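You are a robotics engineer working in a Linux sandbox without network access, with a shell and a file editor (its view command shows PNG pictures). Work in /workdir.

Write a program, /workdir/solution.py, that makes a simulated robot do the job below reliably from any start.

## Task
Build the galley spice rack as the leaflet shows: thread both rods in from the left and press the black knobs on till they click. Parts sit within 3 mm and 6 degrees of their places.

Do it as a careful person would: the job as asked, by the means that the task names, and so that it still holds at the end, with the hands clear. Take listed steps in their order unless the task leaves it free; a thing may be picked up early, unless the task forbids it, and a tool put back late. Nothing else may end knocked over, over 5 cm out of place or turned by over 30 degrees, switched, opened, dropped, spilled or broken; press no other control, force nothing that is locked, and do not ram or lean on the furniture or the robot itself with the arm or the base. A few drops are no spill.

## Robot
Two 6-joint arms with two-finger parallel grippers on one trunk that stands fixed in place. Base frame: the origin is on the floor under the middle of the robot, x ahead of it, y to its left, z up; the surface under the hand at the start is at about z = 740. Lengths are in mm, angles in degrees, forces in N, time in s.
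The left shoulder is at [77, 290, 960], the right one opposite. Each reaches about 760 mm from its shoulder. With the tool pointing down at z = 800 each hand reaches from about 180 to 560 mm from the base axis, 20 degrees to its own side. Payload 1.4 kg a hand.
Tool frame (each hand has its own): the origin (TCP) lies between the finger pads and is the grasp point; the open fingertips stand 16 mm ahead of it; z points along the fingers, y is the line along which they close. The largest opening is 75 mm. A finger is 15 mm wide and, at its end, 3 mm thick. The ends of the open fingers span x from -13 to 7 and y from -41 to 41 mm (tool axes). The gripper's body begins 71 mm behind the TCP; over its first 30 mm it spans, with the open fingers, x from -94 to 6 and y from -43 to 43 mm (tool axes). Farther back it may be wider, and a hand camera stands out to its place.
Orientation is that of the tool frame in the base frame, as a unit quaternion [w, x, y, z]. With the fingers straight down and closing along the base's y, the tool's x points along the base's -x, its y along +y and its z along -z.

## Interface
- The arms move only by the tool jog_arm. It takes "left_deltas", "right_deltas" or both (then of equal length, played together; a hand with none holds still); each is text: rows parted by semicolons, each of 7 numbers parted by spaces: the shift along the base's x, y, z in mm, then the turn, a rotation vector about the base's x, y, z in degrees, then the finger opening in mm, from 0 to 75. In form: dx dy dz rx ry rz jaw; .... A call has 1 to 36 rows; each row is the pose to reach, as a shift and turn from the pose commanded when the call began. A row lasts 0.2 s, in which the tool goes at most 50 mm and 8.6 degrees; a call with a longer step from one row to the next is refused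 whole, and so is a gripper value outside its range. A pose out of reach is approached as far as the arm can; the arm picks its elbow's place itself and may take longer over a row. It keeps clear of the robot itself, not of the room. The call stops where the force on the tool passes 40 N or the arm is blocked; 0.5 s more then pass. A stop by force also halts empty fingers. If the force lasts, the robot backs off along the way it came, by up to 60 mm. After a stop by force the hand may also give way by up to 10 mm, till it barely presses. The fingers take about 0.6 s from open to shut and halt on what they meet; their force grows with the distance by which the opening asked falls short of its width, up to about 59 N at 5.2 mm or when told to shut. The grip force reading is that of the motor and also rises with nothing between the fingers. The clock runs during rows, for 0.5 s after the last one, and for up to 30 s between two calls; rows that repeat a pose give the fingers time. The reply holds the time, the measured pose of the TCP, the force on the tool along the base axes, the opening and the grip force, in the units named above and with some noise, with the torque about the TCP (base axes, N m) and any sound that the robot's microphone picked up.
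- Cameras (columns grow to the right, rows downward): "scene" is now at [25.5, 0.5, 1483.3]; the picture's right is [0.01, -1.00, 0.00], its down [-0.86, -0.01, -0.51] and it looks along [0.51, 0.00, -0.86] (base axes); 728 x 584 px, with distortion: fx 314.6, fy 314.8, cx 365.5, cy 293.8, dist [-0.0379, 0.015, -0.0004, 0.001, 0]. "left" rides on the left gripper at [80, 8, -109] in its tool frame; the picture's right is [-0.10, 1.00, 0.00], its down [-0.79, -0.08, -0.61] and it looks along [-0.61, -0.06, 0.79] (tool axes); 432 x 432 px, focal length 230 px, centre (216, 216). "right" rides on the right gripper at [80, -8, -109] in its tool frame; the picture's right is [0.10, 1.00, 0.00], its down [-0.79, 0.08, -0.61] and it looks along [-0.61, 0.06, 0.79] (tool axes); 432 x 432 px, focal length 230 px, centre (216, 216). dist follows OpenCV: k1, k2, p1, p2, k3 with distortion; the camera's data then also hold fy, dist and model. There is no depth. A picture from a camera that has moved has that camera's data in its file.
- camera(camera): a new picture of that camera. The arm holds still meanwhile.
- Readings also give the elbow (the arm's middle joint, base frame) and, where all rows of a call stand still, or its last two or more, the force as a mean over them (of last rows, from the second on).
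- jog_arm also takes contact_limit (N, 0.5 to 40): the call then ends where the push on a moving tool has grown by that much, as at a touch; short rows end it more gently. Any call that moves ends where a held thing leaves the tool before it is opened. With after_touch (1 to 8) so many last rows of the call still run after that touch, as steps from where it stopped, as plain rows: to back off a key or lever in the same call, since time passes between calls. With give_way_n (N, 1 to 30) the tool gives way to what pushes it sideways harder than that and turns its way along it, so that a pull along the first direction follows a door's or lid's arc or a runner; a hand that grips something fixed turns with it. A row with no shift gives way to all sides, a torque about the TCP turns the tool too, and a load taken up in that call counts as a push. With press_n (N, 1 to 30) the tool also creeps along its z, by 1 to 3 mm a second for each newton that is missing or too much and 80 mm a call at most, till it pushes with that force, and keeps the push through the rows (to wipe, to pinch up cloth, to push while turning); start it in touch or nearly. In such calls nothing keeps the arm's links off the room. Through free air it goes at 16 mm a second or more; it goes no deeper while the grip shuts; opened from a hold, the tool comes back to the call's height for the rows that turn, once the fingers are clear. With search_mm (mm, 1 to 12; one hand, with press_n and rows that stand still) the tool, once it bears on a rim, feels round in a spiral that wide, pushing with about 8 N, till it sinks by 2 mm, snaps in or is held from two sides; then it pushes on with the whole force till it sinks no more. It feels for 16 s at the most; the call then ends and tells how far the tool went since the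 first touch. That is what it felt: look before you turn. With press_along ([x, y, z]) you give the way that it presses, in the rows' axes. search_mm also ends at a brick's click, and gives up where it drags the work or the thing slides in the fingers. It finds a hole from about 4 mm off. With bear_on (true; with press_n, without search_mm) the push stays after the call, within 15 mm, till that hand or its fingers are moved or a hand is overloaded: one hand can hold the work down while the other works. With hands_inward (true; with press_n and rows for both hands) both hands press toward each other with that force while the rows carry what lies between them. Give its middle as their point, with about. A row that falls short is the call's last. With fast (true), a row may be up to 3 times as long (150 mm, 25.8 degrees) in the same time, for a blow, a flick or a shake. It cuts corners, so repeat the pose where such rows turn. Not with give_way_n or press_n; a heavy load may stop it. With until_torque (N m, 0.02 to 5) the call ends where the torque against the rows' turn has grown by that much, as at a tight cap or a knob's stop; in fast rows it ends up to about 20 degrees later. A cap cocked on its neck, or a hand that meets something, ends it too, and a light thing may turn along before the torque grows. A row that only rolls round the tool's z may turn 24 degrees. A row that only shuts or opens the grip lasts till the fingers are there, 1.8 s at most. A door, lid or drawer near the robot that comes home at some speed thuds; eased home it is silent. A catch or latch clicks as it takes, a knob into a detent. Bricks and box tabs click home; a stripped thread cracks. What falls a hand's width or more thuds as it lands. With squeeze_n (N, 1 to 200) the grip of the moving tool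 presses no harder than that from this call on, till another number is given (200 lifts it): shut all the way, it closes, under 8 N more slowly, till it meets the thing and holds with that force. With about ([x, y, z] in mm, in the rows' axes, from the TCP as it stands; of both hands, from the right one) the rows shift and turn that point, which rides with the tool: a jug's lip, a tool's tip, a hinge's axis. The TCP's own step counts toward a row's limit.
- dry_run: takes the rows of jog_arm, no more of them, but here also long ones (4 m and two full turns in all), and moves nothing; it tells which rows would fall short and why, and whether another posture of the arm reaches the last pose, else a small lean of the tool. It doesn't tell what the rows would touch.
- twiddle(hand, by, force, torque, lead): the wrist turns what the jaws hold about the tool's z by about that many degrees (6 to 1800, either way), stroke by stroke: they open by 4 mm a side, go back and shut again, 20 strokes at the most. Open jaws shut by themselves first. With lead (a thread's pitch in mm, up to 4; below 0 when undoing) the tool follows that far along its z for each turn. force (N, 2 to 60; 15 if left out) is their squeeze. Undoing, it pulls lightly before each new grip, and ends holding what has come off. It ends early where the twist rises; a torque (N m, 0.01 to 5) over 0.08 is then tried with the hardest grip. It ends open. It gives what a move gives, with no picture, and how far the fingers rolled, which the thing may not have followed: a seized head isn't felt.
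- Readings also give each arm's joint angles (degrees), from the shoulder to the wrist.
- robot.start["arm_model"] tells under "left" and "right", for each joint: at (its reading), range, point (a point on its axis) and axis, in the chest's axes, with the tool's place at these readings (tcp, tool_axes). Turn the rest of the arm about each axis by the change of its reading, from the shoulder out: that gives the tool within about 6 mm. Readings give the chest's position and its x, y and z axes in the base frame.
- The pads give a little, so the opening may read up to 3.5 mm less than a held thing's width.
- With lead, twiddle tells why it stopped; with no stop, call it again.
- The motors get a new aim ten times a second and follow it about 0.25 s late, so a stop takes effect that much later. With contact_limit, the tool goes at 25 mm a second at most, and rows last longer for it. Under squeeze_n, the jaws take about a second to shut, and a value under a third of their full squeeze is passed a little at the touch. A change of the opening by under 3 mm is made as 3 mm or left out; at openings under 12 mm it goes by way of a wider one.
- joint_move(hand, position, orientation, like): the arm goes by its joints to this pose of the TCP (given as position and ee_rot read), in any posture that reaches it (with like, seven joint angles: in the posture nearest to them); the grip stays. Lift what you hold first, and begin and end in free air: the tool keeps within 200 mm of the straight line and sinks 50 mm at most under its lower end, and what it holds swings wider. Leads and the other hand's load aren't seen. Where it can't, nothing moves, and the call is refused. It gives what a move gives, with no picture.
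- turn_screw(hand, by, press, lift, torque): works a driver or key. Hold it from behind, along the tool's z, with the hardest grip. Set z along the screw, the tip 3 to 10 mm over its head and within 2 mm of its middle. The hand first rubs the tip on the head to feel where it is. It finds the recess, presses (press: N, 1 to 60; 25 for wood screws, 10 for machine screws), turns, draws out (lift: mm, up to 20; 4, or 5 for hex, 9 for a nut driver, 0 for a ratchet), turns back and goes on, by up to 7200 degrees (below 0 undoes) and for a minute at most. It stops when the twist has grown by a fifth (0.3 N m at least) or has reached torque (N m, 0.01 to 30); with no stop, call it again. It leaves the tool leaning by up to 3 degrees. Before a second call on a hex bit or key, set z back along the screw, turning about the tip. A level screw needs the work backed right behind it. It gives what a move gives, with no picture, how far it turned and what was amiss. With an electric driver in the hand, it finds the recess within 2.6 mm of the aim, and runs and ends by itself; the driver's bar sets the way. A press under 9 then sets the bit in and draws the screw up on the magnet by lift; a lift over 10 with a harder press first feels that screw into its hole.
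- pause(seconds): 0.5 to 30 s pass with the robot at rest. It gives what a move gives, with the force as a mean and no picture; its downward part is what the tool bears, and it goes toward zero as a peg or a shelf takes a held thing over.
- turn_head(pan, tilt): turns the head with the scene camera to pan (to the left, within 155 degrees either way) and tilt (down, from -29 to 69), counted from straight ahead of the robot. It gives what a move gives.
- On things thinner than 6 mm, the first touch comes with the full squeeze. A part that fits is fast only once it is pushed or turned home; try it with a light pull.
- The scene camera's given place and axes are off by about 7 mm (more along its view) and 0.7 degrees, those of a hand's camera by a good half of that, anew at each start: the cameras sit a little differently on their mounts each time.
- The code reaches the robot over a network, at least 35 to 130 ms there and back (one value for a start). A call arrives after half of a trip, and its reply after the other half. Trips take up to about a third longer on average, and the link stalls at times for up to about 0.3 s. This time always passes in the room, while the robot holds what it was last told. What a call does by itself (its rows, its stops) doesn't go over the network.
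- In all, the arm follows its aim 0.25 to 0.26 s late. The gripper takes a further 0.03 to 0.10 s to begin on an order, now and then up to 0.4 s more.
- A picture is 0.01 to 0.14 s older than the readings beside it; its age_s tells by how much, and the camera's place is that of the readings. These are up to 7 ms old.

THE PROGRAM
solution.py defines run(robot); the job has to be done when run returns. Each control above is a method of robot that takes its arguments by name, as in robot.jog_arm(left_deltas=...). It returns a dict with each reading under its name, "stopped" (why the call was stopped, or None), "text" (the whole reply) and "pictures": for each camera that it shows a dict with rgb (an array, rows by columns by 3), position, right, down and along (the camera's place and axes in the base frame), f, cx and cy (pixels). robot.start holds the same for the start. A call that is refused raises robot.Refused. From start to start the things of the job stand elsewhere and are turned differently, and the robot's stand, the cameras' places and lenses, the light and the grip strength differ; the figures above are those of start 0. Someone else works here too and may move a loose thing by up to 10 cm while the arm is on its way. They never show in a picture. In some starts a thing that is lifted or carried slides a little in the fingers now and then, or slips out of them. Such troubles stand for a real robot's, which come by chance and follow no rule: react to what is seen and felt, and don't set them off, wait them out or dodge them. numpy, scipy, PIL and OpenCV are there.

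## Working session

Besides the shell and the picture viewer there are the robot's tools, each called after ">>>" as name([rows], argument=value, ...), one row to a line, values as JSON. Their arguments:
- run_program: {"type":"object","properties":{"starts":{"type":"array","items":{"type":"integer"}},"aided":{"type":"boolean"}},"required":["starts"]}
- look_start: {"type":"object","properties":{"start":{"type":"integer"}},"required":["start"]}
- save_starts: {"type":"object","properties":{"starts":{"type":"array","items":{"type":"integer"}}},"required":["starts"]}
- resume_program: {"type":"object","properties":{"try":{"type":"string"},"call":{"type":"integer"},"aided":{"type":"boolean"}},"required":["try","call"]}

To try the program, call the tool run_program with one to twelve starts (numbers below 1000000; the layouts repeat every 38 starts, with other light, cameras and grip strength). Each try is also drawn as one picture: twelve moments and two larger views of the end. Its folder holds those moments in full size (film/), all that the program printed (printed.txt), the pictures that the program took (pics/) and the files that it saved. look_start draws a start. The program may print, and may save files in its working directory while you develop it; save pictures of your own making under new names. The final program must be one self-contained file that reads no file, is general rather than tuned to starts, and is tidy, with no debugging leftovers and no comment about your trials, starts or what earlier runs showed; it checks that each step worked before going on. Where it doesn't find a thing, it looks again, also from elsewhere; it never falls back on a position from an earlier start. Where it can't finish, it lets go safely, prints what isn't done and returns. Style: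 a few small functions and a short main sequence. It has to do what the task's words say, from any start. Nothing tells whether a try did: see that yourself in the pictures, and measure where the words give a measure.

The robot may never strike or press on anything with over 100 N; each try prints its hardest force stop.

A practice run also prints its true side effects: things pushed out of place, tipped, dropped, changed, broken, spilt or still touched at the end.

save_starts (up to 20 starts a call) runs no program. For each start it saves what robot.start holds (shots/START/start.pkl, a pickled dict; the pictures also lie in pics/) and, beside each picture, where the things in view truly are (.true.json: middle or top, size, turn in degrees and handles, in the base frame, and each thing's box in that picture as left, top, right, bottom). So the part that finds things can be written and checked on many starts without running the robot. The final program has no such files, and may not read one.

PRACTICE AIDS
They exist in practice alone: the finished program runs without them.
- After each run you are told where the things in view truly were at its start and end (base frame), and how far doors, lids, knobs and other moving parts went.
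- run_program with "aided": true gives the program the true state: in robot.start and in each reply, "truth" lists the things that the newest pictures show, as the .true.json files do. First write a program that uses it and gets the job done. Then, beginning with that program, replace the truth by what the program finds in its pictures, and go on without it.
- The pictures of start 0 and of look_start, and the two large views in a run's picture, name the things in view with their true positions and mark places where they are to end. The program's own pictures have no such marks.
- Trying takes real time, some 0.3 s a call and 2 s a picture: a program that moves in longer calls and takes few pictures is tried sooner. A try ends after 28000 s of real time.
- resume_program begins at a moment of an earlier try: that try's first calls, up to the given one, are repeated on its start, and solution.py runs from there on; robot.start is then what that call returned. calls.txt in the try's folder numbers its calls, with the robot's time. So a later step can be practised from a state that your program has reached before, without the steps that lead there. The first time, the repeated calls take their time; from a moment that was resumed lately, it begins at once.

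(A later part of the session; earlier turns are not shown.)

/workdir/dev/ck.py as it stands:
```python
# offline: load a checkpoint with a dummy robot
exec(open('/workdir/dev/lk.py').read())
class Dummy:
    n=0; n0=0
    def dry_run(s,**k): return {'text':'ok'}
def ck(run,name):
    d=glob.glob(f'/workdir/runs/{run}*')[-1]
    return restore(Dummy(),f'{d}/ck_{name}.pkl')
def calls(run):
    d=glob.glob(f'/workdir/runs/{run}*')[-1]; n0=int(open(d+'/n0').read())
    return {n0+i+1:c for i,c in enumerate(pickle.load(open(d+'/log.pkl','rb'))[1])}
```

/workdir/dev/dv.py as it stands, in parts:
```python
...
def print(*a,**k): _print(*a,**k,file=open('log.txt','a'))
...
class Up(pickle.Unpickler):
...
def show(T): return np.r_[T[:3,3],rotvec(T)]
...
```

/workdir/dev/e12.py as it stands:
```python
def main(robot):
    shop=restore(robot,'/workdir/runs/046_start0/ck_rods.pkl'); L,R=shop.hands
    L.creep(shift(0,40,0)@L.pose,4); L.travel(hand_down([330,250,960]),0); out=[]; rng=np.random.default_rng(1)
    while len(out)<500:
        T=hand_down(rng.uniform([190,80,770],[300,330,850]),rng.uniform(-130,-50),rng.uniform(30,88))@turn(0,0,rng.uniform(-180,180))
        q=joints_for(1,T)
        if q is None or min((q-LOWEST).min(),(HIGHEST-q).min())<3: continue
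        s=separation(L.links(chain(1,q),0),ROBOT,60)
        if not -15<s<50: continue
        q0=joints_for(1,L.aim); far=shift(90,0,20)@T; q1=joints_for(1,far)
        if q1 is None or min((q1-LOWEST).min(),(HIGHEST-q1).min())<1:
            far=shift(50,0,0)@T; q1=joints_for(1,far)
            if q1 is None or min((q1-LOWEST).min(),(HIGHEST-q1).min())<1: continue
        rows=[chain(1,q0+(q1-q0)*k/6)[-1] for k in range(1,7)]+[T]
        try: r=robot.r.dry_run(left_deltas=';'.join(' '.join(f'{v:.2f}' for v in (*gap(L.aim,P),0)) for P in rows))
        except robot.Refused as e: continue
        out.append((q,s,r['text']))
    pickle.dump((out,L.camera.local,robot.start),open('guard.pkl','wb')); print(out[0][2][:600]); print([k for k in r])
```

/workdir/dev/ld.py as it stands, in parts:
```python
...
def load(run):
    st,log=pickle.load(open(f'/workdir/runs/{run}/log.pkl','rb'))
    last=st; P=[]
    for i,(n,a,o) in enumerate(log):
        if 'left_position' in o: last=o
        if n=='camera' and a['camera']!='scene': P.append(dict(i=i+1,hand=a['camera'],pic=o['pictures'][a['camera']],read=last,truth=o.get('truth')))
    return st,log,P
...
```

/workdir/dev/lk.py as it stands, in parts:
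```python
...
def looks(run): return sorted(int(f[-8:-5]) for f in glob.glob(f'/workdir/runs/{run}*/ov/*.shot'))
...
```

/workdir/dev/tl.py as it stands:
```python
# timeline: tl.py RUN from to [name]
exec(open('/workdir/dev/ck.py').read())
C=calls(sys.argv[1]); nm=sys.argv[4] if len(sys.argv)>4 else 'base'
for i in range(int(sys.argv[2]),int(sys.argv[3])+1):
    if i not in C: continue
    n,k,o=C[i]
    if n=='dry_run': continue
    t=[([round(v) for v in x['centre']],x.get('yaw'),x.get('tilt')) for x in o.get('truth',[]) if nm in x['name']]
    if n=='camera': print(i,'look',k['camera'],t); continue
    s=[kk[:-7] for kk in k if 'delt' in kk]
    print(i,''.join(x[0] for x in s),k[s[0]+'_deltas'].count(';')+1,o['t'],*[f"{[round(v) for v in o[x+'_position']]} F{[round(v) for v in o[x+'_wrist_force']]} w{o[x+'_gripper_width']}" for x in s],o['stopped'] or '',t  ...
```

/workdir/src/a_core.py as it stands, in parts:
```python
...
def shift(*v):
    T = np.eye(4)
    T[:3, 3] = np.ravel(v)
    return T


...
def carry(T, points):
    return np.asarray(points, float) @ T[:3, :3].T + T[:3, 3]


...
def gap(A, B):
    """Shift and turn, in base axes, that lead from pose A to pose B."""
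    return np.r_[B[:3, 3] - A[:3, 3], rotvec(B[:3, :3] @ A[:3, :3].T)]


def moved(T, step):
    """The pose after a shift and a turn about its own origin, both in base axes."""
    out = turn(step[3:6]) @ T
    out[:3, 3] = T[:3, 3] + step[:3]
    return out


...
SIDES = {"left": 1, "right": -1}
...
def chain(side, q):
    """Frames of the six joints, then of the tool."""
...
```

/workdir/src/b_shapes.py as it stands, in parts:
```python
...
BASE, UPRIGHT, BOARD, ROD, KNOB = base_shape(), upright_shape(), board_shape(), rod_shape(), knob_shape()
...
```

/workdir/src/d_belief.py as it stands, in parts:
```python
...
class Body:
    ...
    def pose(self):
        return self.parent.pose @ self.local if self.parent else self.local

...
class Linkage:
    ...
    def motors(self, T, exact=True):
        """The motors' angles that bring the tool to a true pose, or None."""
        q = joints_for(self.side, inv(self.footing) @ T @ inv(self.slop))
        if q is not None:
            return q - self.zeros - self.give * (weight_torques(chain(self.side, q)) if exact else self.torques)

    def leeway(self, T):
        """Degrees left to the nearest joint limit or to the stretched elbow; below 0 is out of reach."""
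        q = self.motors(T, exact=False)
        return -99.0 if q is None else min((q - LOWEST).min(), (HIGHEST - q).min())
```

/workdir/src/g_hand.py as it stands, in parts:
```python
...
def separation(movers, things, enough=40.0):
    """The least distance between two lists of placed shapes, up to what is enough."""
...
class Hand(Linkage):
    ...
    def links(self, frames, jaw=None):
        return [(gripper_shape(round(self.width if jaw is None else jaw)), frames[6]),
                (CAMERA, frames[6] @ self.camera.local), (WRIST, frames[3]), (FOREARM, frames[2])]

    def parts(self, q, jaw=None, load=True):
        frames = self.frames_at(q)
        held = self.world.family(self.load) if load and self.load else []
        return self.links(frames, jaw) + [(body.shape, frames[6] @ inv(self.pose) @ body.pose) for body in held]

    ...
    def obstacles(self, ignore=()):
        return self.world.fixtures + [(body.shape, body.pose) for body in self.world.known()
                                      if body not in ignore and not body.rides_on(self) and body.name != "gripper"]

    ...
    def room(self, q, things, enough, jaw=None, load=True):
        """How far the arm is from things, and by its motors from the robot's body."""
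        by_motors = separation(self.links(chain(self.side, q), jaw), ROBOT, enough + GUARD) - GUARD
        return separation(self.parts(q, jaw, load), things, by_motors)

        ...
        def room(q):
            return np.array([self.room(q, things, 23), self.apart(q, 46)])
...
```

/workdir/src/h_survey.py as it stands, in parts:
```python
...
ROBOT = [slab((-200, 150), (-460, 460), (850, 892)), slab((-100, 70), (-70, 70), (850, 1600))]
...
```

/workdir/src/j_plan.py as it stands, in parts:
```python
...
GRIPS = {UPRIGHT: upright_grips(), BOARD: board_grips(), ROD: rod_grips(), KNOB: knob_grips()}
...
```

View /workdir/pics/m.png

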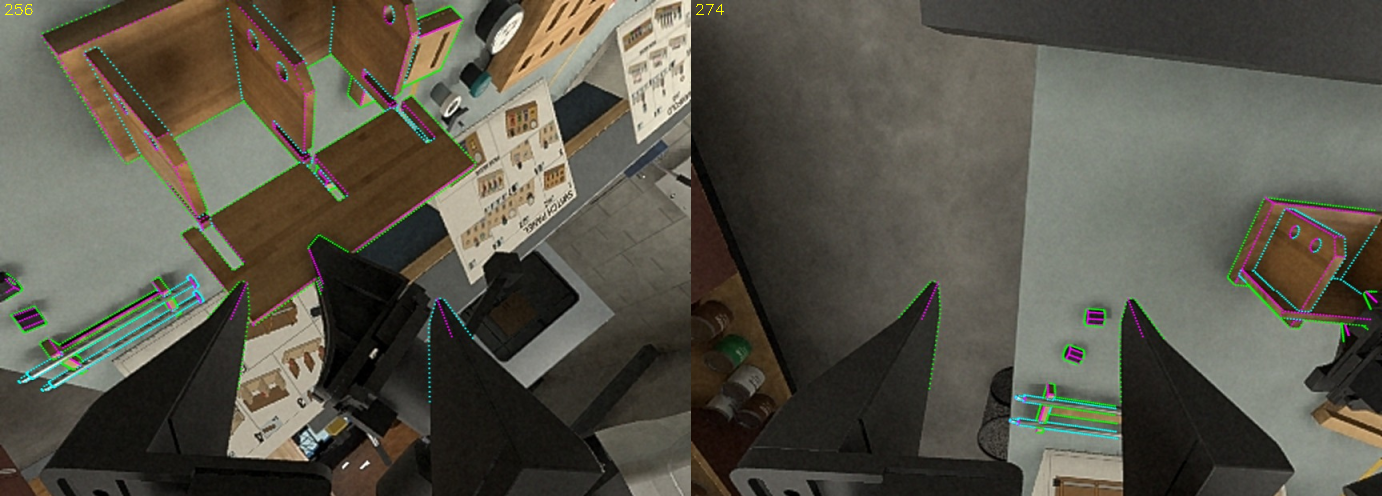

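```bash
cd /workdir && cat > /tmp/a.py <<'E'
exec(open('/workdir/dev/ck.py').read())
for run in ['066_start3','066_start5']:
    d=glob.glob(f'/workdir/runs/{run}*')[-1]
    st,log=pickle.load(open(d+'/log.pkl','rb'))
    def rd(o,n):
        w,*v=o[n+'_ee_rot']; T=shift(o[n+'_position']); T[:3,:3]=Rotation.from_quat([*v,w]).as_matrix(); return T
    nom={n:rd(st,n) for n in SIDES}; L=looks(run); out=[]; jaw={n:75 for n in SIDES}; wid={n:75 for n in SIDES}
    for i,(n,k,o) in enumerate(log,1):
        if n=='jog_arm':
            for s in SIDES:
                if s+'_deltas' in k:
                    r=np.array(k[s+'_deltas'].split(';')[-1].split(),float)
                    nom[s]=moved(nom[s],r)
                    if jaw[s]<wid[s]-2<r[6]: out.append(f'{s[0]}OPEN')
                    jaw[s]=r[6]; wid[s]=o[s+'_gripper_width']
            if o['stopped'] or 'out of reach' in o['text']: out.append('STOP')
        if i in L:
            h=Up(open(f'{d}/ov/{i:03d}.pkl','rb')).load()
            if h.name=='left':
                g=gap(nom[h.name],h.aim); out.append(f'{i}:'+','.join(f'{v:.0f}' for v in g[:3])+f'/{np.linalg.norm(g[3:]):.1f}')
    print(run,' '.join(out))
print(log[20][2]['text'])
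E
python3 /tmp/a.py
```

```text
066_start3 56:0,0,1/0.2 59:-0,0,2/0.2 62:-1,1,-5/1.1 66:-1,1,-6/1.0 69:-1,0,0/1.1 73:-2,1,1/0.6 77:-0,0,5/0.9 81:1,-1,2/0.5 84:0,-1,3/0.6 rOPEN rOPEN 163:0,-1,2/0.7 167:1,1,2/0.3 lOPEN 180:2,-1,-0/0.8 185:1,0,4/0.6 187:2,-1,4/0.9 198:1,0,-0/0.5 lOPEN 225:-0,1,2/0.5 228:2,1,4/0.9 235:2,-1,3/1.1 lOPEN 256:2,0,3/0.8 258:2,2,3/0.7 266:2,0,1/0.5 lOPEN 305:-3,-3,1/1.0 rOPEN 328:-3,-3,1/1.0 358:-0,-1,3/0.4 361:3,-1,6/0.9 rOPEN 380:2,1,2/0.6 lOPEN 420:-0,0,-0/0.1 427:1,-0,-0/0.3 429:1,-0,-0/0.3 451:-3,-1,2/0.4 455:1,-1,2/0.7 rOPEN 469:-2,-1,3/0.8 lOPEN 510:1,1,3/1.0 515:0,2,1/0.3 535:-1,1,2/0.1 539:0,1,2/0.2 559:1,1,1/0.5 rOPEN rOPEN 622:-0,0,4/0.5 627:0,0,0/1.1 636:2,1,-0/0.7 rOPEN
066_start5 50:-1,-0,1/0.2 53:-0,-1,4/0.6 56:-0,0,3/0.6 60:-1,0,1/0.5 63:0,-0,2/0.4 67:0,-1,2/0.3 70:0,-1,2/0.3 73:-0,-1,2/0.3 76:-0,-2,3/0.4 rOPEN rOPEN 127:1,-3,3/0.8 130:-0,-1,1/0.1 140:-3,-1,1/0.3 lOPEN 160:-0,0,3/0.3 162:0,0,3/0.3 172:0,1,0/0.3 lOPEN 190:-0,0,1/0.3 192:-0,-1,1/0.3 200:-0,-1,0/0.2 lOPEN 233:0,0,4/0.5 237:-2,1,-0/0.8 259:-1,1,2/0.4 rOPEN 284:-1,1,2/0.4 307:-1,1,2/0.5 310:0,1,1/0.3 rOPEN 324:-1,1,-0/0.2 lOPEN 370:-1,1,0/0.5 375:-0,1,0/0.3 STOP 397:-66,-174,-48/57.9 399:-66,-176,-47/58.3 rOPEN 412:-66,-175,-48/57.9 445:-62,-172,-51/57.5 lOPEN 482:-65,-173,-51/58.1 489:-63,-173,-51/57.4 511:-65,-173,-49/57.6 514:-65,-174,-48/57.7 518:-64,-174,-48/57.7 535:-63,-173,-51/58.0 rOPEN 567:-64,-174,-48/57.7 570:-63,-175,-46/57.9 575:-63,-175,-48/57.8 605:-64,-174,-50/57.9 625:-64,-174,-49/57.9 630:-65,-174,-51/58.1 641:-63,-174,-50/57.9 rOPEN
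t: 37.9
left_position: [236.5, 370.4, 1013.3]
left_ee_rot: [0.002, -0.001, 1.0, -0.003]
left_wrist_force: [2.0, 1.1, 1.3]
left_mean force: [2.07, 1.27, 1.21]
left_wrist_torque: [0.07, -0.04, -0.03]
left_gripper_width: 75.0
left_grip_force: 0.2
left_joint angles: [-18.0, -8.5, 0.0, 104.8, 83.6, 89.6, -17.9]
left_elbow: [42.0, 294.1, 1220.7]
right_position: [389.6, -162.9, 922.3]
right_ee_rot: [0.065, -0.654, 0.692, 0.298]
right_wrist_force: [-9.3, -1.2, -1.7]
right_mean force: [-9.66, -1.47, -2.15]
right_wrist_torque: [0.06, -0.03, -0.09]
right_gripper_width: 75.0
right_grip_force: 0.0
right_joint angles: [13.5, 32.5, 0.0, 78.5, 81.2, 56.3, -77.0]
right_elbow: [217.1, -261.9, 1183.0]
right joints allow a turn about the tool's z of: [200.0, -40.0]
chest position: [0.2, 0.0, 960.0]
chest axes: [[1.0, 0.0, 0.0], [0.0, 1.0, 0.0], [0.0, 0.0, 1.0]]
head pan, tilt: [5.0, 54.0]
```

```bash
cd /workdir && cat dev/fake.py dev/p5.py dev/ed.py; cut -c1-300 runs/066_start5/log.txt | grep -n -B3 -A3 '!!' | head -70
```

```text
# offline: a shop with the true layout and a perfect dummy robot
import sys,pickle,glob,time
src=''.join(open(f).read() for f in sorted(glob.glob('/workdir/src/[a-y]_*.py')))
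exec(src); np.set_printoptions(precision=1,suppress=True,linewidth=170)
def show(T): return np.r_[T[:3,3],rotvec(T)]
LAY=pickle.load(open('/workdir/dev/layouts.pkl','rb'))
class R: start=pickle.load(open('/workdir/runs/015_start0/log.pkl','rb'))[0]
def fake(n):
    shop=Workshop(R); ts=LAY[n]; g=lambda k:[t for t in ts if k in t['name']]
    def put(b,c,yaw,z=TABLE): b.local=standing(c[0],c[1],yaw,z); b.found=True
    put(shop.base,g('base')[0]['centre'],g('base')[0]['yaw'])
    for h,k,off in zip(shop.holders,('rack upright','rack back','rod'),(7,0,0)):
        yaw=g(k)[0]['yaw']; c=np.mean([t['centre'] for t in g(k)],0)-turn(0,0,yaw)[:3,1]*off; put(h,c,yaw)
    for b,t in zip(shop.knobs,g('end knob')): put(b,t['centre'],t['yaw'],TABLE+9.5)
    for h in shop.hands: h.turn_to(h.angles(hand_down([240,370*h.side,1010]))); h.wish=h.q
    fence(shop)
    return shop
exec(open('/workdir/dev/fake.py').read())
def built(n):
    shop=fake(n); shop.base.local=standing(280,{4:-60,26:-60,6:-100,15:-100,35:-100}.get(n,0),-90)
    for u,x in zip(shop.uprights,SLOTS): u.put(shift(x,0,18),np.zeros(6),shop.base)
    shop.board.put(shift(0,28,18),np.zeros(6),shop.base); return shop
for n in map(int,sys.argv[1:]):
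    shop=built(n); out=[]; rods=list(shop.rods)
    for z in (46,78):
        home=shop.base.pose@shift(4,-28,z)
        (sc,hand,g),part=max(((best_way(shop,p,home,[shop.left]),p) for p in rods),key=lambda c:c[0][0]); rods.remove(part)
        T=part.pose@g.pose; s=f'{hand.name[0]} {sc:.0f} x={g.pose[0,3]:.0f} p={np.degrees(np.arcsin(g.pose[0,2])):.0f} lean={np.degrees(np.arccos(-T[2,2])):.0f} lee={hand.leeway(T):.0f} room={hand.room(hand.motors(T),hand.obstacles(),9,g.jaw):.1f}'
        part.put(inv(g.pose),np.zeros(6),hand); hand.load=part
        if hand is shop.right or best_fit(hand,ROD,g.pose,home,hand.obstacles())[0]<0 or not g.fits:
            T,gg=meeting(hand,home); s+=' NO MEETING' if T is None else f' apart={hand.apart(hand.angles(T),60,hand.other.angles(T@part.local@gg.pose)):.0f}'
        hand.load=None; part.put(shift(4,-28,z),np.zeros(6),shop.base); out.append(s)
    print(n,' | '.join(out),flush=True)
def sub(f,old,new,cnt=1):
    f='/workdir/src/'+f; s=open(f).read(); assert old in s,(f,old); open(f,'w').write(s.replace(old,new,cnt))
def cut(f,a,b,new):
    f='/workdir/src/'+f; s=open(f).read(); i=s.index(a); j=s.index(b,i) if b else len(s); open(f,'w').write(s[:i]+new+s[j:])
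24-== 3 at call 212 t=441.6 cpu=60
25-[take back board right 27.46 [  40.     -0.     74.   -166.3     0.     68.88]]
26-[poise 9 [ 2.3  0.1 10. ]]
27:!! 4 slide in the back board @228: the back board is not where it was
28-== 4x0 at call 228 t=479.2 cpu=62
29-[take back board right 27.73 [  40.     -0.     74.   -166.3     0.     68.88]]
30-[doubt 1.13]
--
52-   SOUND 377 left hand would fall short: row 11, 12, 13 (row 11: the arm can't take that pose from this posture; short by 19.0 mm and 3.0 degrees; another posture 
53-   STOP 379 jog_arm stopped in row 15 (left hand): the arm was blocked (arm near the robot's body); the commanded pose is now the measured one
54-[take rod right 9.89 [  92.07   -5.46    5.46    8.36 -153.31  -63.5 ]]
55:!! 7 thread a rod @379: the left arm was stopped on its way
56-== 7x0 at call 379 t=797.9 cpu=92
57-[take rod right 10.53 [  92.07   -5.46    5.46    8.36 -153.31  -63.5 ]]
58-[regrip -1000.0]
--
66-[advance [-112.5    0.     0.7] [-112.77    0.32    1.07]] [at [-102.6    0.4    0.2] [0.2 0.1 0.3]]
67-[advance [-100.5    0.     0.7] [-103.59    0.02    0.2 ]] [at [-77.3  -1.9  -0.4] [-0.4 -0.1  0.2]]
68-[advance [-76.    0.    0.4] [-82.02  -1.4   -0.23]] [at [-242.9   -1.9   -0.2] [-0.1  0.2 -0. ]]
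69:!! 7 thread a rod @442: the rod doesn't go through the uprights
70-== 7x1 at call 442 t=934.9 cpu=106
71-[doubt 8.47]
72-[doubt 1.76]
--
99-[poise 8 [0.4 2.7 1. ]]
100-[at [6.8 1.7 0.7] [ 0.3  0.2 -0. ]]
101-[press 5 [ 0.4  1.2 -0.1] [ 3.9 -0.8  1.9]] [press 8 [2.  0.6 0.7] [ 2.4 -1.1  2.2]] [press 11 [ 2.4 -0.4 -0.2] [ 1.8 -1.7  1.8]] [press 14 [ 2.6  1.  -1.7] [ 1.3 -1.3  2.3]] [press 17 [ 2.6  0.7 -2.1] [ 0.6 -1.5  1.9]] [press 20 [ 2.8  1.4 -2.7] [-0.1 -1.3  2.3]] [press 23 [ 2.8  1.8 -4.5] [-0.9 -1
102:!! 10 press a knob on @618: the knob doesn't snap on
103-== 10x0 at call 618 t=1280.5 cpu=141
104-[doubt 2.34]
105-[doubt 1.23] [presser 2.18 [-127.1   -27.25   77.77  146.88  -12.85   93.58]]
```

```bash
cd /workdir && python3 dev/tl.py 066_start5 213 232 board | cut -c1-200; python3 dev/tl.py 066_start5 374 381 base | cut -c1-200; cut -c1-900 runs/066_start5/log.txt | sed -n '101p;52p'; python3 - <<'E'
exec(open('/workdir/dev/ck.py').read())
C=calls('066_start5')
print(C[379][2]['text']); print(C[378][2]['text'])
E
```

```text
214 l 14 446.5 [245, 372, 1016] F[5, 1, 5] w75.0  [([576, 29, 788], -98.0, 0), ([576, 29, 752], -98.0, 0)]
216 r 30 453.3 [461, -71, 894] F[-4, -2, -1] w29.6  [([576, 29, 788], -98.0, 0), ([576, 29, 752], -98.0, 0)]
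217 r 30 459.9 [564, -38, 889] F[2, 1, 2] w29.6  [([576, 29, 788], -98.0, 0), ([576, 29, 752], -98.0, 0)]
218 look right [([576, 29, 788], -98.0, 0), ([576, 29, 752], -98.0, 0)]
219 r 10 462.9 [568, -5, 863] F[-14, -6, 0] w29.6  [([576, 29, 788], -98.0, 0), ([576, 29, 752], -98.0, 0)]
220 r 5 464.5 [572, -7, 864] F[-14, -5, -1] w29.6  [([576, 29, 788], -98.0, 0), ([576, 29, 752], -98.0, 0)]
221 look right [([576, 29, 788], -98.0, 0), ([576, 29, 752], -98.0, 0)]
222 r 7 466.9 [570, -4, 846] F[1, -2, 3] w29.6  [([576, 29, 788], -98.0, 0), ([576, 29, 752], -98.0, 0)]
223 r 7 468.9 [572, -6, 828] F[2, 0, 3] w29.6  [([576, 29, 788], -98.0, 0), ([576, 29, 752], -98.0, 0)]
224 r 5 470.4 [570, -4, 829] F[-4, -2, -1] w29.6  [([576, 29, 788], -98.0, 0), ([576, 29, 752], -98.0, 0)]
225 r 5 472.0 [567, -7, 811] F[-10, -4, 0] w29.6  [([576, 29, 788], -98.0, 0), ([576, 29, 752], -98.0, 0)]
226 r 7 474.0 [568, -5, 818] F[13, 3, -2] w29.6  [([576, 29, 788], -98.0, 0), ([576, 29, 752], -98.0, 0)]
227 r 3 475.2 [568, -5, 818] F[13, 4, -3] w29.6  [([576, 29, 788], -98.0, 0), ([576, 29, 752], -98.0, 0)]
228 r 17 479.2 [564, -32, 862] F[6, 3, -2] w29.6  [([576, 29, 788], -98.0, 0), ([576, 29, 752], -98.0, 0)]
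230 r 26 485.1 [242, -372, 1015] F[5, -1, 3] w75.0  [([576, 29, 788], -98.0, 0)]
232 l 25 491.0 [557, 102, 945] F[-11, 3, -2] w75.0  [([576, 29, 788], -98.0, 0), ([576, 29, 752], -98.0, 0)]
374 l 19 788.7 [266, 110, 790] F[4, 4, -6] w0.0  [([298, -13, 749], -88.0, 0)]
375 look left [([298, -13, 749], -88.0, 0)]
376 l 10 791.9 [264, 130, 790] F[-4, -3, 4] w0.0  [([298, -13, 749], -88.0, 0)]
379 l 28 797.9 [172, 203, 967] F[0, 4, 1] w74.6 stopped in row 15 (left hand): the arm was blocked (arm near the robot's body); the commanded pose is now the measured one [([298, -13, 749], -88.0, 0)]
381 l 14 802.4 [248, 369, 1014] F[-5, -5, -5] w74.6  [([298, -13, 749], -88.0, 0)]
   SOUND 377 left hand would fall short: row 11, 12, 13 (row 11: the arm can't take that pose from this posture; short by 19.0 mm and 3.0 degrees; another posture 
[press 5 [ 0.4  1.2 -0.1] [ 3.9 -0.8  1.9]] [press 8 [2.  0.6 0.7] [ 2.4 -1.1  2.2]] [press 11 [ 2.4 -0.4 -0.2] [ 1.8 -1.7  1.8]] [press 14 [ 2.6  1.  -1.7] [ 1.3 -1.3  2.3]] [press 17 [ 2.6  0.7 -2.1] [ 0.6 -1.5  1.9]] [press 20 [ 2.8  1.4 -2.7] [-0.1 -1.3  2.3]] [press 23 [ 2.8  1.8 -4.5] [-0.9 -1.3  1.9]] [press 26 [ 5.1  5.8 -7.2] [-8.9 -3.4  6.2]] [press 0 [ 4.3  5.3 -7.8] [-5.  -1.7  1.8]] [at [-19.9   6.   -8.8] [-0.2 -0.4  0.2]] [at [16.3 -1.2  2.3] [ 0.3  0.1 -0.4]]
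t: 797.9
left_position: [171.5, 203.0, 967.4]
left_ee_rot: [-0.025, -0.357, 0.889, -0.284]
left_wrist_force: [0.5, 4.4, 0.6]
left_wrist_torque: [0.1, 0.08, -0.05]
left_gripper_width: 74.6
left_grip_force: 0.1
left_joint angles: [-8.4, -37.4, 0.0, 141.2, 70.6, 57.3, 37.0]
left_elbow: [-79.1, 279.1, 1170.0]
right_position: [301.0, -190.7, 871.3]
right_ee_rot: [-0.027, 0.078, 0.934, 0.347]
right_wrist_force: [0.2, 0.4, 0.5]
right_wrist_torque: [-0.02, 0.02, -0.02]
right_gripper_width: 74.6
right_grip_force: 0.1
right_joint angles: [-1.0, 13.6, 0.0, 126.7, 40.3, 49.2, 8.3]
right_elbow: [142.2, -301.1, 1217.0]
left joints allow a turn about the tool's z of: [50.0, -30.0]
chest position: [0.2, 0.0, 960.0]
chest axes: [[1.0, 0.0, 0.0], [0.0, 1.0, 0.0], [0.0, 0.0, 1.0]]
head pan, tilt: [5.0, 54.0]
stops so far: 1
stopped in row 15 (left hand): the arm was blocked (arm near the robot's body); the commanded pose is now the measured one
every row is in reach
```

```bash
cd /workdir && cat > /tmp/a.py <<'E'
exec(open('/workdir/dev/ck.py').read())
for run,c,x in (('066_start2','3x0',-100),('066_start7','1x0',100)):
    shop=ck(run,c); h=[h for h in shop.hands if h.load][0]
    print(run,h.name,'base',show(shop.base.pose).round(1),'grip',show(h.hold_grip.pose).round(0),h.hold_grip.lean)
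    home=shop.base.pose@shift(x,.7,18)
    for hand in shop.hands:
      for g in GRIPS[UPRIGHT]:
        if g.lean: continue
        T=home@g.pose
        q=hand.motors(T,False)
        if q is None or hand.leeway(T)<0: continue
        print('  ',hand.name,show(g.pose)[3:].round(0),'pitch',round(np.degrees(np.arcsin(T[0,2]))),'lee',round(hand.leeway(T)),round(hand.leeway(shift(0,0,35)@T)),'guard',round(separation(hand.links(chain(hand.side,q),20),ROBOT,60)),'room',round(separation(hand.parts(q,20,False),hand.obstacles([h.load]),60)))
E
python3 /tmp/a.py
```

```text
066_start2 left base [293.6   4.7 740.    0.    0.  -88. ] grip [   0.   -6.   72. -116.  116.   21.] 0
   left [ 113. -113.   25.] pitch -25 lee 19 13 guard 60 room 48
   left [ 122. -122.   11.] pitch -10 lee 34 27 guard 47 room 48
   left [-127.  127.    0.] pitch 0 lee 43 35 guard 30 room 35
   left [-122.  122.   11.] pitch 10 lee 52 44 guard 12 room 15
   left [-116.  116.   21.] pitch 20 lee 45 50 guard -7 room -3
   left [-110.  110.   30.] pitch 30 lee 38 43 guard -21 room -20
   left [-104.  104.   38.] pitch 40 lee 32 36 guard -19 room -16
   right [ 122. -122.   11.] pitch -10 lee 8 0 guard 46 room 48
   right [-127.  127.    0.] pitch 0 lee 20 13 guard 29 room 33
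   right [-122.  122.   11.] pitch 10 lee 29 23 guard 15 room 15
   right [-116.  116.   21.] pitch 20 lee 38 31 guard -5 room -2
   right [-110.  110.   30.] pitch 30 lee 45 39 guard -21 room -20
   right [-104.  104.   38.] pitch 40 lee 50 46 guard -18 room -18
   right [-113. -113.  -25.] pitch 25 lee 10 9 guard 2 room 5
   right [-122. -122.  -11.] pitch 10 lee 6 6 guard 21 room 23
   right [127. 127.  -0.] pitch 0 lee 3 3 guard 35 room 39
066_start7 left base [279.9 -20.2 740.   -0.   -0.  -90.1] grip [   0.   -6.   72. -122.  122.   11.] 0
   left [ 122. -122.   11.] pitch -10 lee 9 -3 guard 36 room 45
   left [-127.  127.    0.] pitch 0 lee 24 17 guard 22 room 28
   left [-122.  122.   11.] pitch 10 lee 33 26 guard 8 room 13
   left [-116.  116.   21.] pitch 20 lee 41 34 guard -7 room -5
   left [-110.  110.   30.] pitch 30 lee 48 41 guard -21 room -21
   left [-104.  104.   38.] pitch 40 lee 46 46 guard -17 room -19
   left [-113. -113.  -25.] pitch 25 lee 12 12 guard -8 room -4
   left [-122. -122.  -11.] pitch 10 lee 9 9 guard 5 room 18
   left [127. 127.  -0.] pitch 0 lee 5 5 guard 16 room 30
   left [122. 122. -11.] pitch -10 lee 2 2 guard 28 room 39
   right [ 113. -113.   25.] pitch -25 lee 22 15 guard 60 room 49
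   right [ 122. -122.   11.] pitch -10 lee 36 29 guard 44 room 43
   right [-127.  127.    0.] pitch 0 lee 45 38 guard 27 room 27
   right [-122.  122.   11.] pitch 10 lee 49 46 guard 11 room 8
   right [-116.  116.   21.] pitch 20 lee 41 46 guard -7 room -8
   right [-110.  110.   30.] pitch 30 lee 34 39 guard -20 room -20
   right [-104.  104.   38.] pitch 40 lee 27 32 guard -21 room -20
```

```bash
cd /workdir && cat > /tmp/a.py <<'E'
exec(open('/workdir/dev/ck.py').read())
for run,c,x in (('066_start2','2',-100),('066_start7','0',100)):
    shop=ck(run,c)
    print(run,'holder',show(shop.holders[0].pose).round(0), 'fence',shop.world.fixtures[2][0].low)
    for part in shop.uprights:
      if part in shop.fitted: continue
      print(' part',show(part.pose).round(0))
      for hand in shop.hands:
        out=[]
        for g in GRIPS[UPRIGHT]:
            T=part.pose@g.taken
            q=hand.motors(T,False)
            lee=[round(hand.leeway(P)) for P in (T,T@shift(0,0,-45),shift(0,0,35)@T)]
            if min(lee)<-8 or g.lean: continue
            out.append(f"y{int(np.sign(g.pose[1,0]))} p{round(np.degrees(np.arcsin(abs(g.pose[1,2]))))} {lee} r{round(hand.room(q,hand.obstacles(),30,28,False))}")
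        print('   ',hand.name,' | '.join(out))
E
python3 /tmp/a.py; python3 - <<'E'
import pickle,numpy as np
L=pickle.load(open('/workdir/dev/layouts.pkl','rb'))
for n in range(38):
    ts=L[n]; g=lambda k:[t for t in ts if k in t['name']]
    print(n,*[f"{k[-5:]}({np.mean([t['centre'] for t in g(k)],0)[0]:.0f},{np.mean([t['centre'] for t in g(k)],0)[1]:.0f};{g(k)[0]['yaw']:.0f})" for k in ('base','rack upright','rack back','rod','end knob')])
E
```

```text
066_start2 holder [491. 140. 740.   0.  -0. -79.] fence [390.   234.09 600.  ]
 part [508.  90. 763.   0.   0. -79.]
    left y-1 p10 [24, 17, 17] r9 | y-1 p20 [41, 35, 34] r9 | y-1 p30 [56, 50, 49] r9 | y-1 p40 [62, 61, 62] r9
    right y-1 p30 [12, 19, 2] r9 | y-1 p40 [36, 43, 32] r9
066_start7 holder [ 396.  196.  740.   -0.    0. -121.] fence [390.   280.59 600.  ]
 part [ 429.  237.  763.    0.    0. -122.]
    left y-1 p10 [27, 17, 20] r9 | y-1 p0 [40, 31, 33] r9 | y-1 p10 [53, 45, 46] r9 | y-1 p20 [60, 58, 59] r9 | y-1 p30 [49, 49, 54] r9 | y-1 p40 [39, 38, 43] r9
    right 
 part [ 402.  192.  763.   -0.    0. -122.]
    left y-1 p25 [8, -5, 2] r9 | y-1 p10 [29, 19, 22] r9 | y-1 p0 [42, 33, 35] r9 | y-1 p10 [55, 46, 48] r9 | y-1 p20 [56, 57, 60] r9 | y-1 p30 [45, 45, 49] r9 | y-1 p40 [34, 33, 38] r9
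    right 
 part [ 375.  148.  763.    0.    0. -121.]
    left y-1 p25 [9, -3, 3] r9 | y-1 p10 [30, 20, 23] r9 | y-1 p0 [43, 34, 36] r9 | y-1 p10 [56, 47, 49] r9 | y-1 p20 [53, 55, 57] r9 | y-1 p30 [42, 42, 46] r9 | y-1 p40 [31, 30, 36] r9
    right 
0 base(385,5;62) right(457,239;-104)  back(598,96;-89) rod(582,-184;-72)  knob(373,-221;58)
1 base(413,-89;73) right(413,209;-97)  back(551,167;-111) rod(573,-255;-97)  knob(436,-286;90)
2 base(447,-133;174) right(487,138;-81)  back(691,105;-80) rod(668,-234;-105)  knob(436,-274;53)
3 base(538,-142;68) right(441,117;-70)  back(667,127;-118) rod(699,-273;-94)  knob(498,-315;122)
4 base(395,-49;103) right(363,167;-90)  back(553,44;-76) rod(573,-236;-96)  knob(470,-224;126)
5 base(356,-98;100) right(458,145;-118)  back(576,29;-98) rod(591,-275;-75)  knob(368,-306;86)
6 base(350,-144;10) right(408,113;-114)  back(573,62;-124) rod(579,-281;-117)  knob(386,-298;58)
7 base(395,-54;159) right(414,185;-123)  back(604,94;-81) rod(583,-182;-93)  knob(408,-281;112)
8 base(411,-65;-133) right(402,167;-83)  back(613,116;-70) rod(619,-191;-93)  knob(442,-247;115)
9 base(387,-104;-37) right(403,105;-75)  back(544,153;-72) rod(568,-169;-88)  knob(444,-279;110)
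10 base(386,-51;29) right(398,180;-78)  back(579,129;-98) rod(616,-210;-114)  knob(416,-211;63)
11 base(449,58;163) right(426,292;-64)  back(601,279;-59) rod(647,-122;-88)  knob(526,-139;108)
12 base(405,-78;-157) right(484,123;-115)  back(628,82;-109) rod(594,-222;-87)  knob(490,-227;75)
13 base(328,-41;45) right(414,192;-108)  back(591,97;-68) rod(574,-198;-116)  knob(460,-268;71)
14 base(422,-37;-124) right(487,223;-94)  back(610,147;-75) rod(618,-160;-106)  knob(460,-246;120)
15 base(413,-84;6) right(329,83;-53)  back(548,152;-88) rod(590,-203;-90)  knob(408,-212;59)
16 base(331,-53;-17) right(407,239;-120)  back(549,91;-58) rod(568,-172;-99)  knob(344,-188;82)
17 base(330,-90;100) right(479,24;-91)  back(590,100;-99) rod(571,-312;-82)  knob(360,-321;75)
18 base(369,-119;154) right(445,97;-100)  back(582,-26;-71) rod(584,-294;-94)  knob(353,-346;98)
19 base(370,-44;-90) right(360,188;-62)  back(562,180;-117) rod(584,-186;-110)  knob(356,-202;124)
20 base(377,-36;9) right(401,187;-124)  back(561,153;-103) rod(594,-132;-88)  knob(461,-216;121)
21 base(488,-77;71) right(519,183;-83)  back(624,123;-96) rod(656,-162;-101)  knob(496,-262;128)
22 base(437,46;31) right(509,249;-120)  back(636,236;-104) rod(682,-64;-104)  knob(516,-175;129)
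23 base(364,44;7) right(398,231;-65)  back(556,221;-98) rod(580,-98;-79)  knob(406,-170;59)
24 base(440,-15;-167) right(490,198;-127)  back(622,105;-93) rod(635,-167;-94)  knob(445,-152;78)
25 base(443,-88;-40) right(488,162;-109)  back(631,12;-98) rod(624,-248;-90)  knob(442,-274;95)
26 base(339,-84;27) right(338,187;-68)  back(509,149;-92) rod(586,-162;-77)  knob(500,-250;120)
27 base(405,-65;-113) right(492,213;-103)  back(604,113;-100) rod(603,-243;-97)  knob(485,-246;68)
28 base(361,-80;36) right(452,156;-84)  back(676,7;-92) rod(606,-288;-78)  knob(446,-336;82)
29 base(359,43;-22) right(477,273;-76)  back(600,241;-72) rod(560,-138;-101)  knob(402,-172;67)
30 base(362,-115;151) right(480,196;-118)  back(618,79;-108) rod(552,-166;-94)  knob(392,-268;95)
31 base(416,-37;42) right(448,173;-92)  back(591,65;-77) rod(590,-203;-90)  knob(434,-311;106)
32 base(241,-174;-96) right(402,82;-84)  back(524,6;-104) rod(554,-308;-82)  knob(396,-290;73)
33 base(335,-47;15) right(450,185;-50)  back(587,208;-75) rod(566,-220;-100)  knob(437,-218;112)
34 base(359,-124;-64) right(497,158;-54)  back(621,2;-82) rod(594,-286;-77)  knob(445,-306;84)
35 base(384,-122;125) right(382,133;-94)  back(561,10;-116) rod(573,-307;-97)  knob(474,-258;121)
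36 base(394,-109;-178) right(419,175;-74)  back(604,135;-85) rod(598,-142;-79)  knob(450,-216;72)
37 base(349,67;-5) right(396,215;-108)  back(535,53;-74) rod(575,-220;-82)  knob(414,-162;66)
```

```bash
cd /workdir && cp -r src old/src_ctx8a && cat > /tmp/a.py <<'E'
exec(open('/workdir/dev/ck.py').read())
shop=ck('066_start5','7x0'); h=shop.left
print(h.q); F=chain(1,h.q)
for s,T in h.links(F): c=carry(T,s.corners); print(c.min(0),c.max(0),separation([(s,T)],ROBOT,99))
C=calls('066_start5'); print(C[379][1]['left_deltas'].replace(';','\n')[:1400][-900:]); print(C[376][2]['left_position'])
# all guard complaints seen in dry runs
import re,collections
cnt=collections.Counter()
for d in glob.glob('/workdir/runs/06[56]*'):
    for n,k,o in pickle.load(open(d+'/log.pkl','rb'))[1]:
        if n=='dry_run': cnt[re.sub(r'[\d.,]+','',o['text'])[:110].replace('  ','')]+=1
for k,v in cnt.most_common(9): print(v,k)
E
python3 /tmp/a.py
```

```text
[  8.38 -37.36  51.22  70.65 -32.74 -37.  ]
[104.96 166.89 932.67] [ 275.42  379.52 1154.62] 40.67187160615424
[  37.98  179.88 1057.13] [ 134.98  279.45 1140.83] 99
[ 124.58  272.73 1059.92] [ 286.82  367.27 1208.56] 99
[ -81.86  242.33 1119.67] [ 189.49  355.85 1262.08] 99
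0 64.550 169.517 14.646 -35.427 -18.731 75.000
-79.384 69.117 178.576 16.457 -38.122 -20.971 75.000
-98.400 73.031 185.566 18.322 -40.680 -23.284 75.000
-118.438 76.261 190.369 20.235 -43.098 -25.673 75.000
-139.238 78.792 192.888 22.189 -45.370 -28.137 75.000
-149.838 79.798 193.268 23.179 -46.449 -29.398 75.000
-128.601 96.469 198.230 25.494 -46.263 -34.170 75.000
-112.864 112.815 203.182 27.795 -46.273 -39.083 75.000
-95.933 130.249 206.830 29.826 -46.036 -44.156 75.000
-78.003 148.672 209.047 31.567 -45.558 -49.371 75.000
-59.278 167.971 209.723 32.999 -44.843 -54.709 75.000
-39.972 188.019 208.760 34.103 -43.895 -60.149 75.000
-20.302 208.677 206.082 34.862 -42.723 -65.670 75.000
-0.493 229.797 201.626 35.260 -41.332 -71.250 75.000
-23.937 241.265 230.406 36.481 -41.200 -77.005 75.000
-23.937 241.265 230.406 36.481 -41.200 -77.005 75.000
-23.937 241.265 230.406 36.481 -41.200 -77.00
[264.1, 130.5, 789.6]
658 every row is in reach
48 right hand would fall short: row(row : jointat its end ( is at the shoulder); short bymm anddegrees; n
7 right hand would fall short: row (row : the arm would meet the robot's body; short bymm anddeg
7 right hand would fall short: row (row : the arm would meet the robot's body; short bymm anddegrees; no
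6 right hand would fall short: row(row : the arm would meet the robot's body; short bymm anddegrees; n
6 right hand would fall short: row(row : the arm would meet the robot's body; short bymm a
6 right hand would fall short: row (row : the arm would meet the robot's body; short bymm anddegrees
6 right hand would fall short: row (row : the arm would meet the robot's body; short bymm anddegre
3 right hand would fall short: row(row : the arm would meet the robot's body; short bymm anddegrees; no 
```

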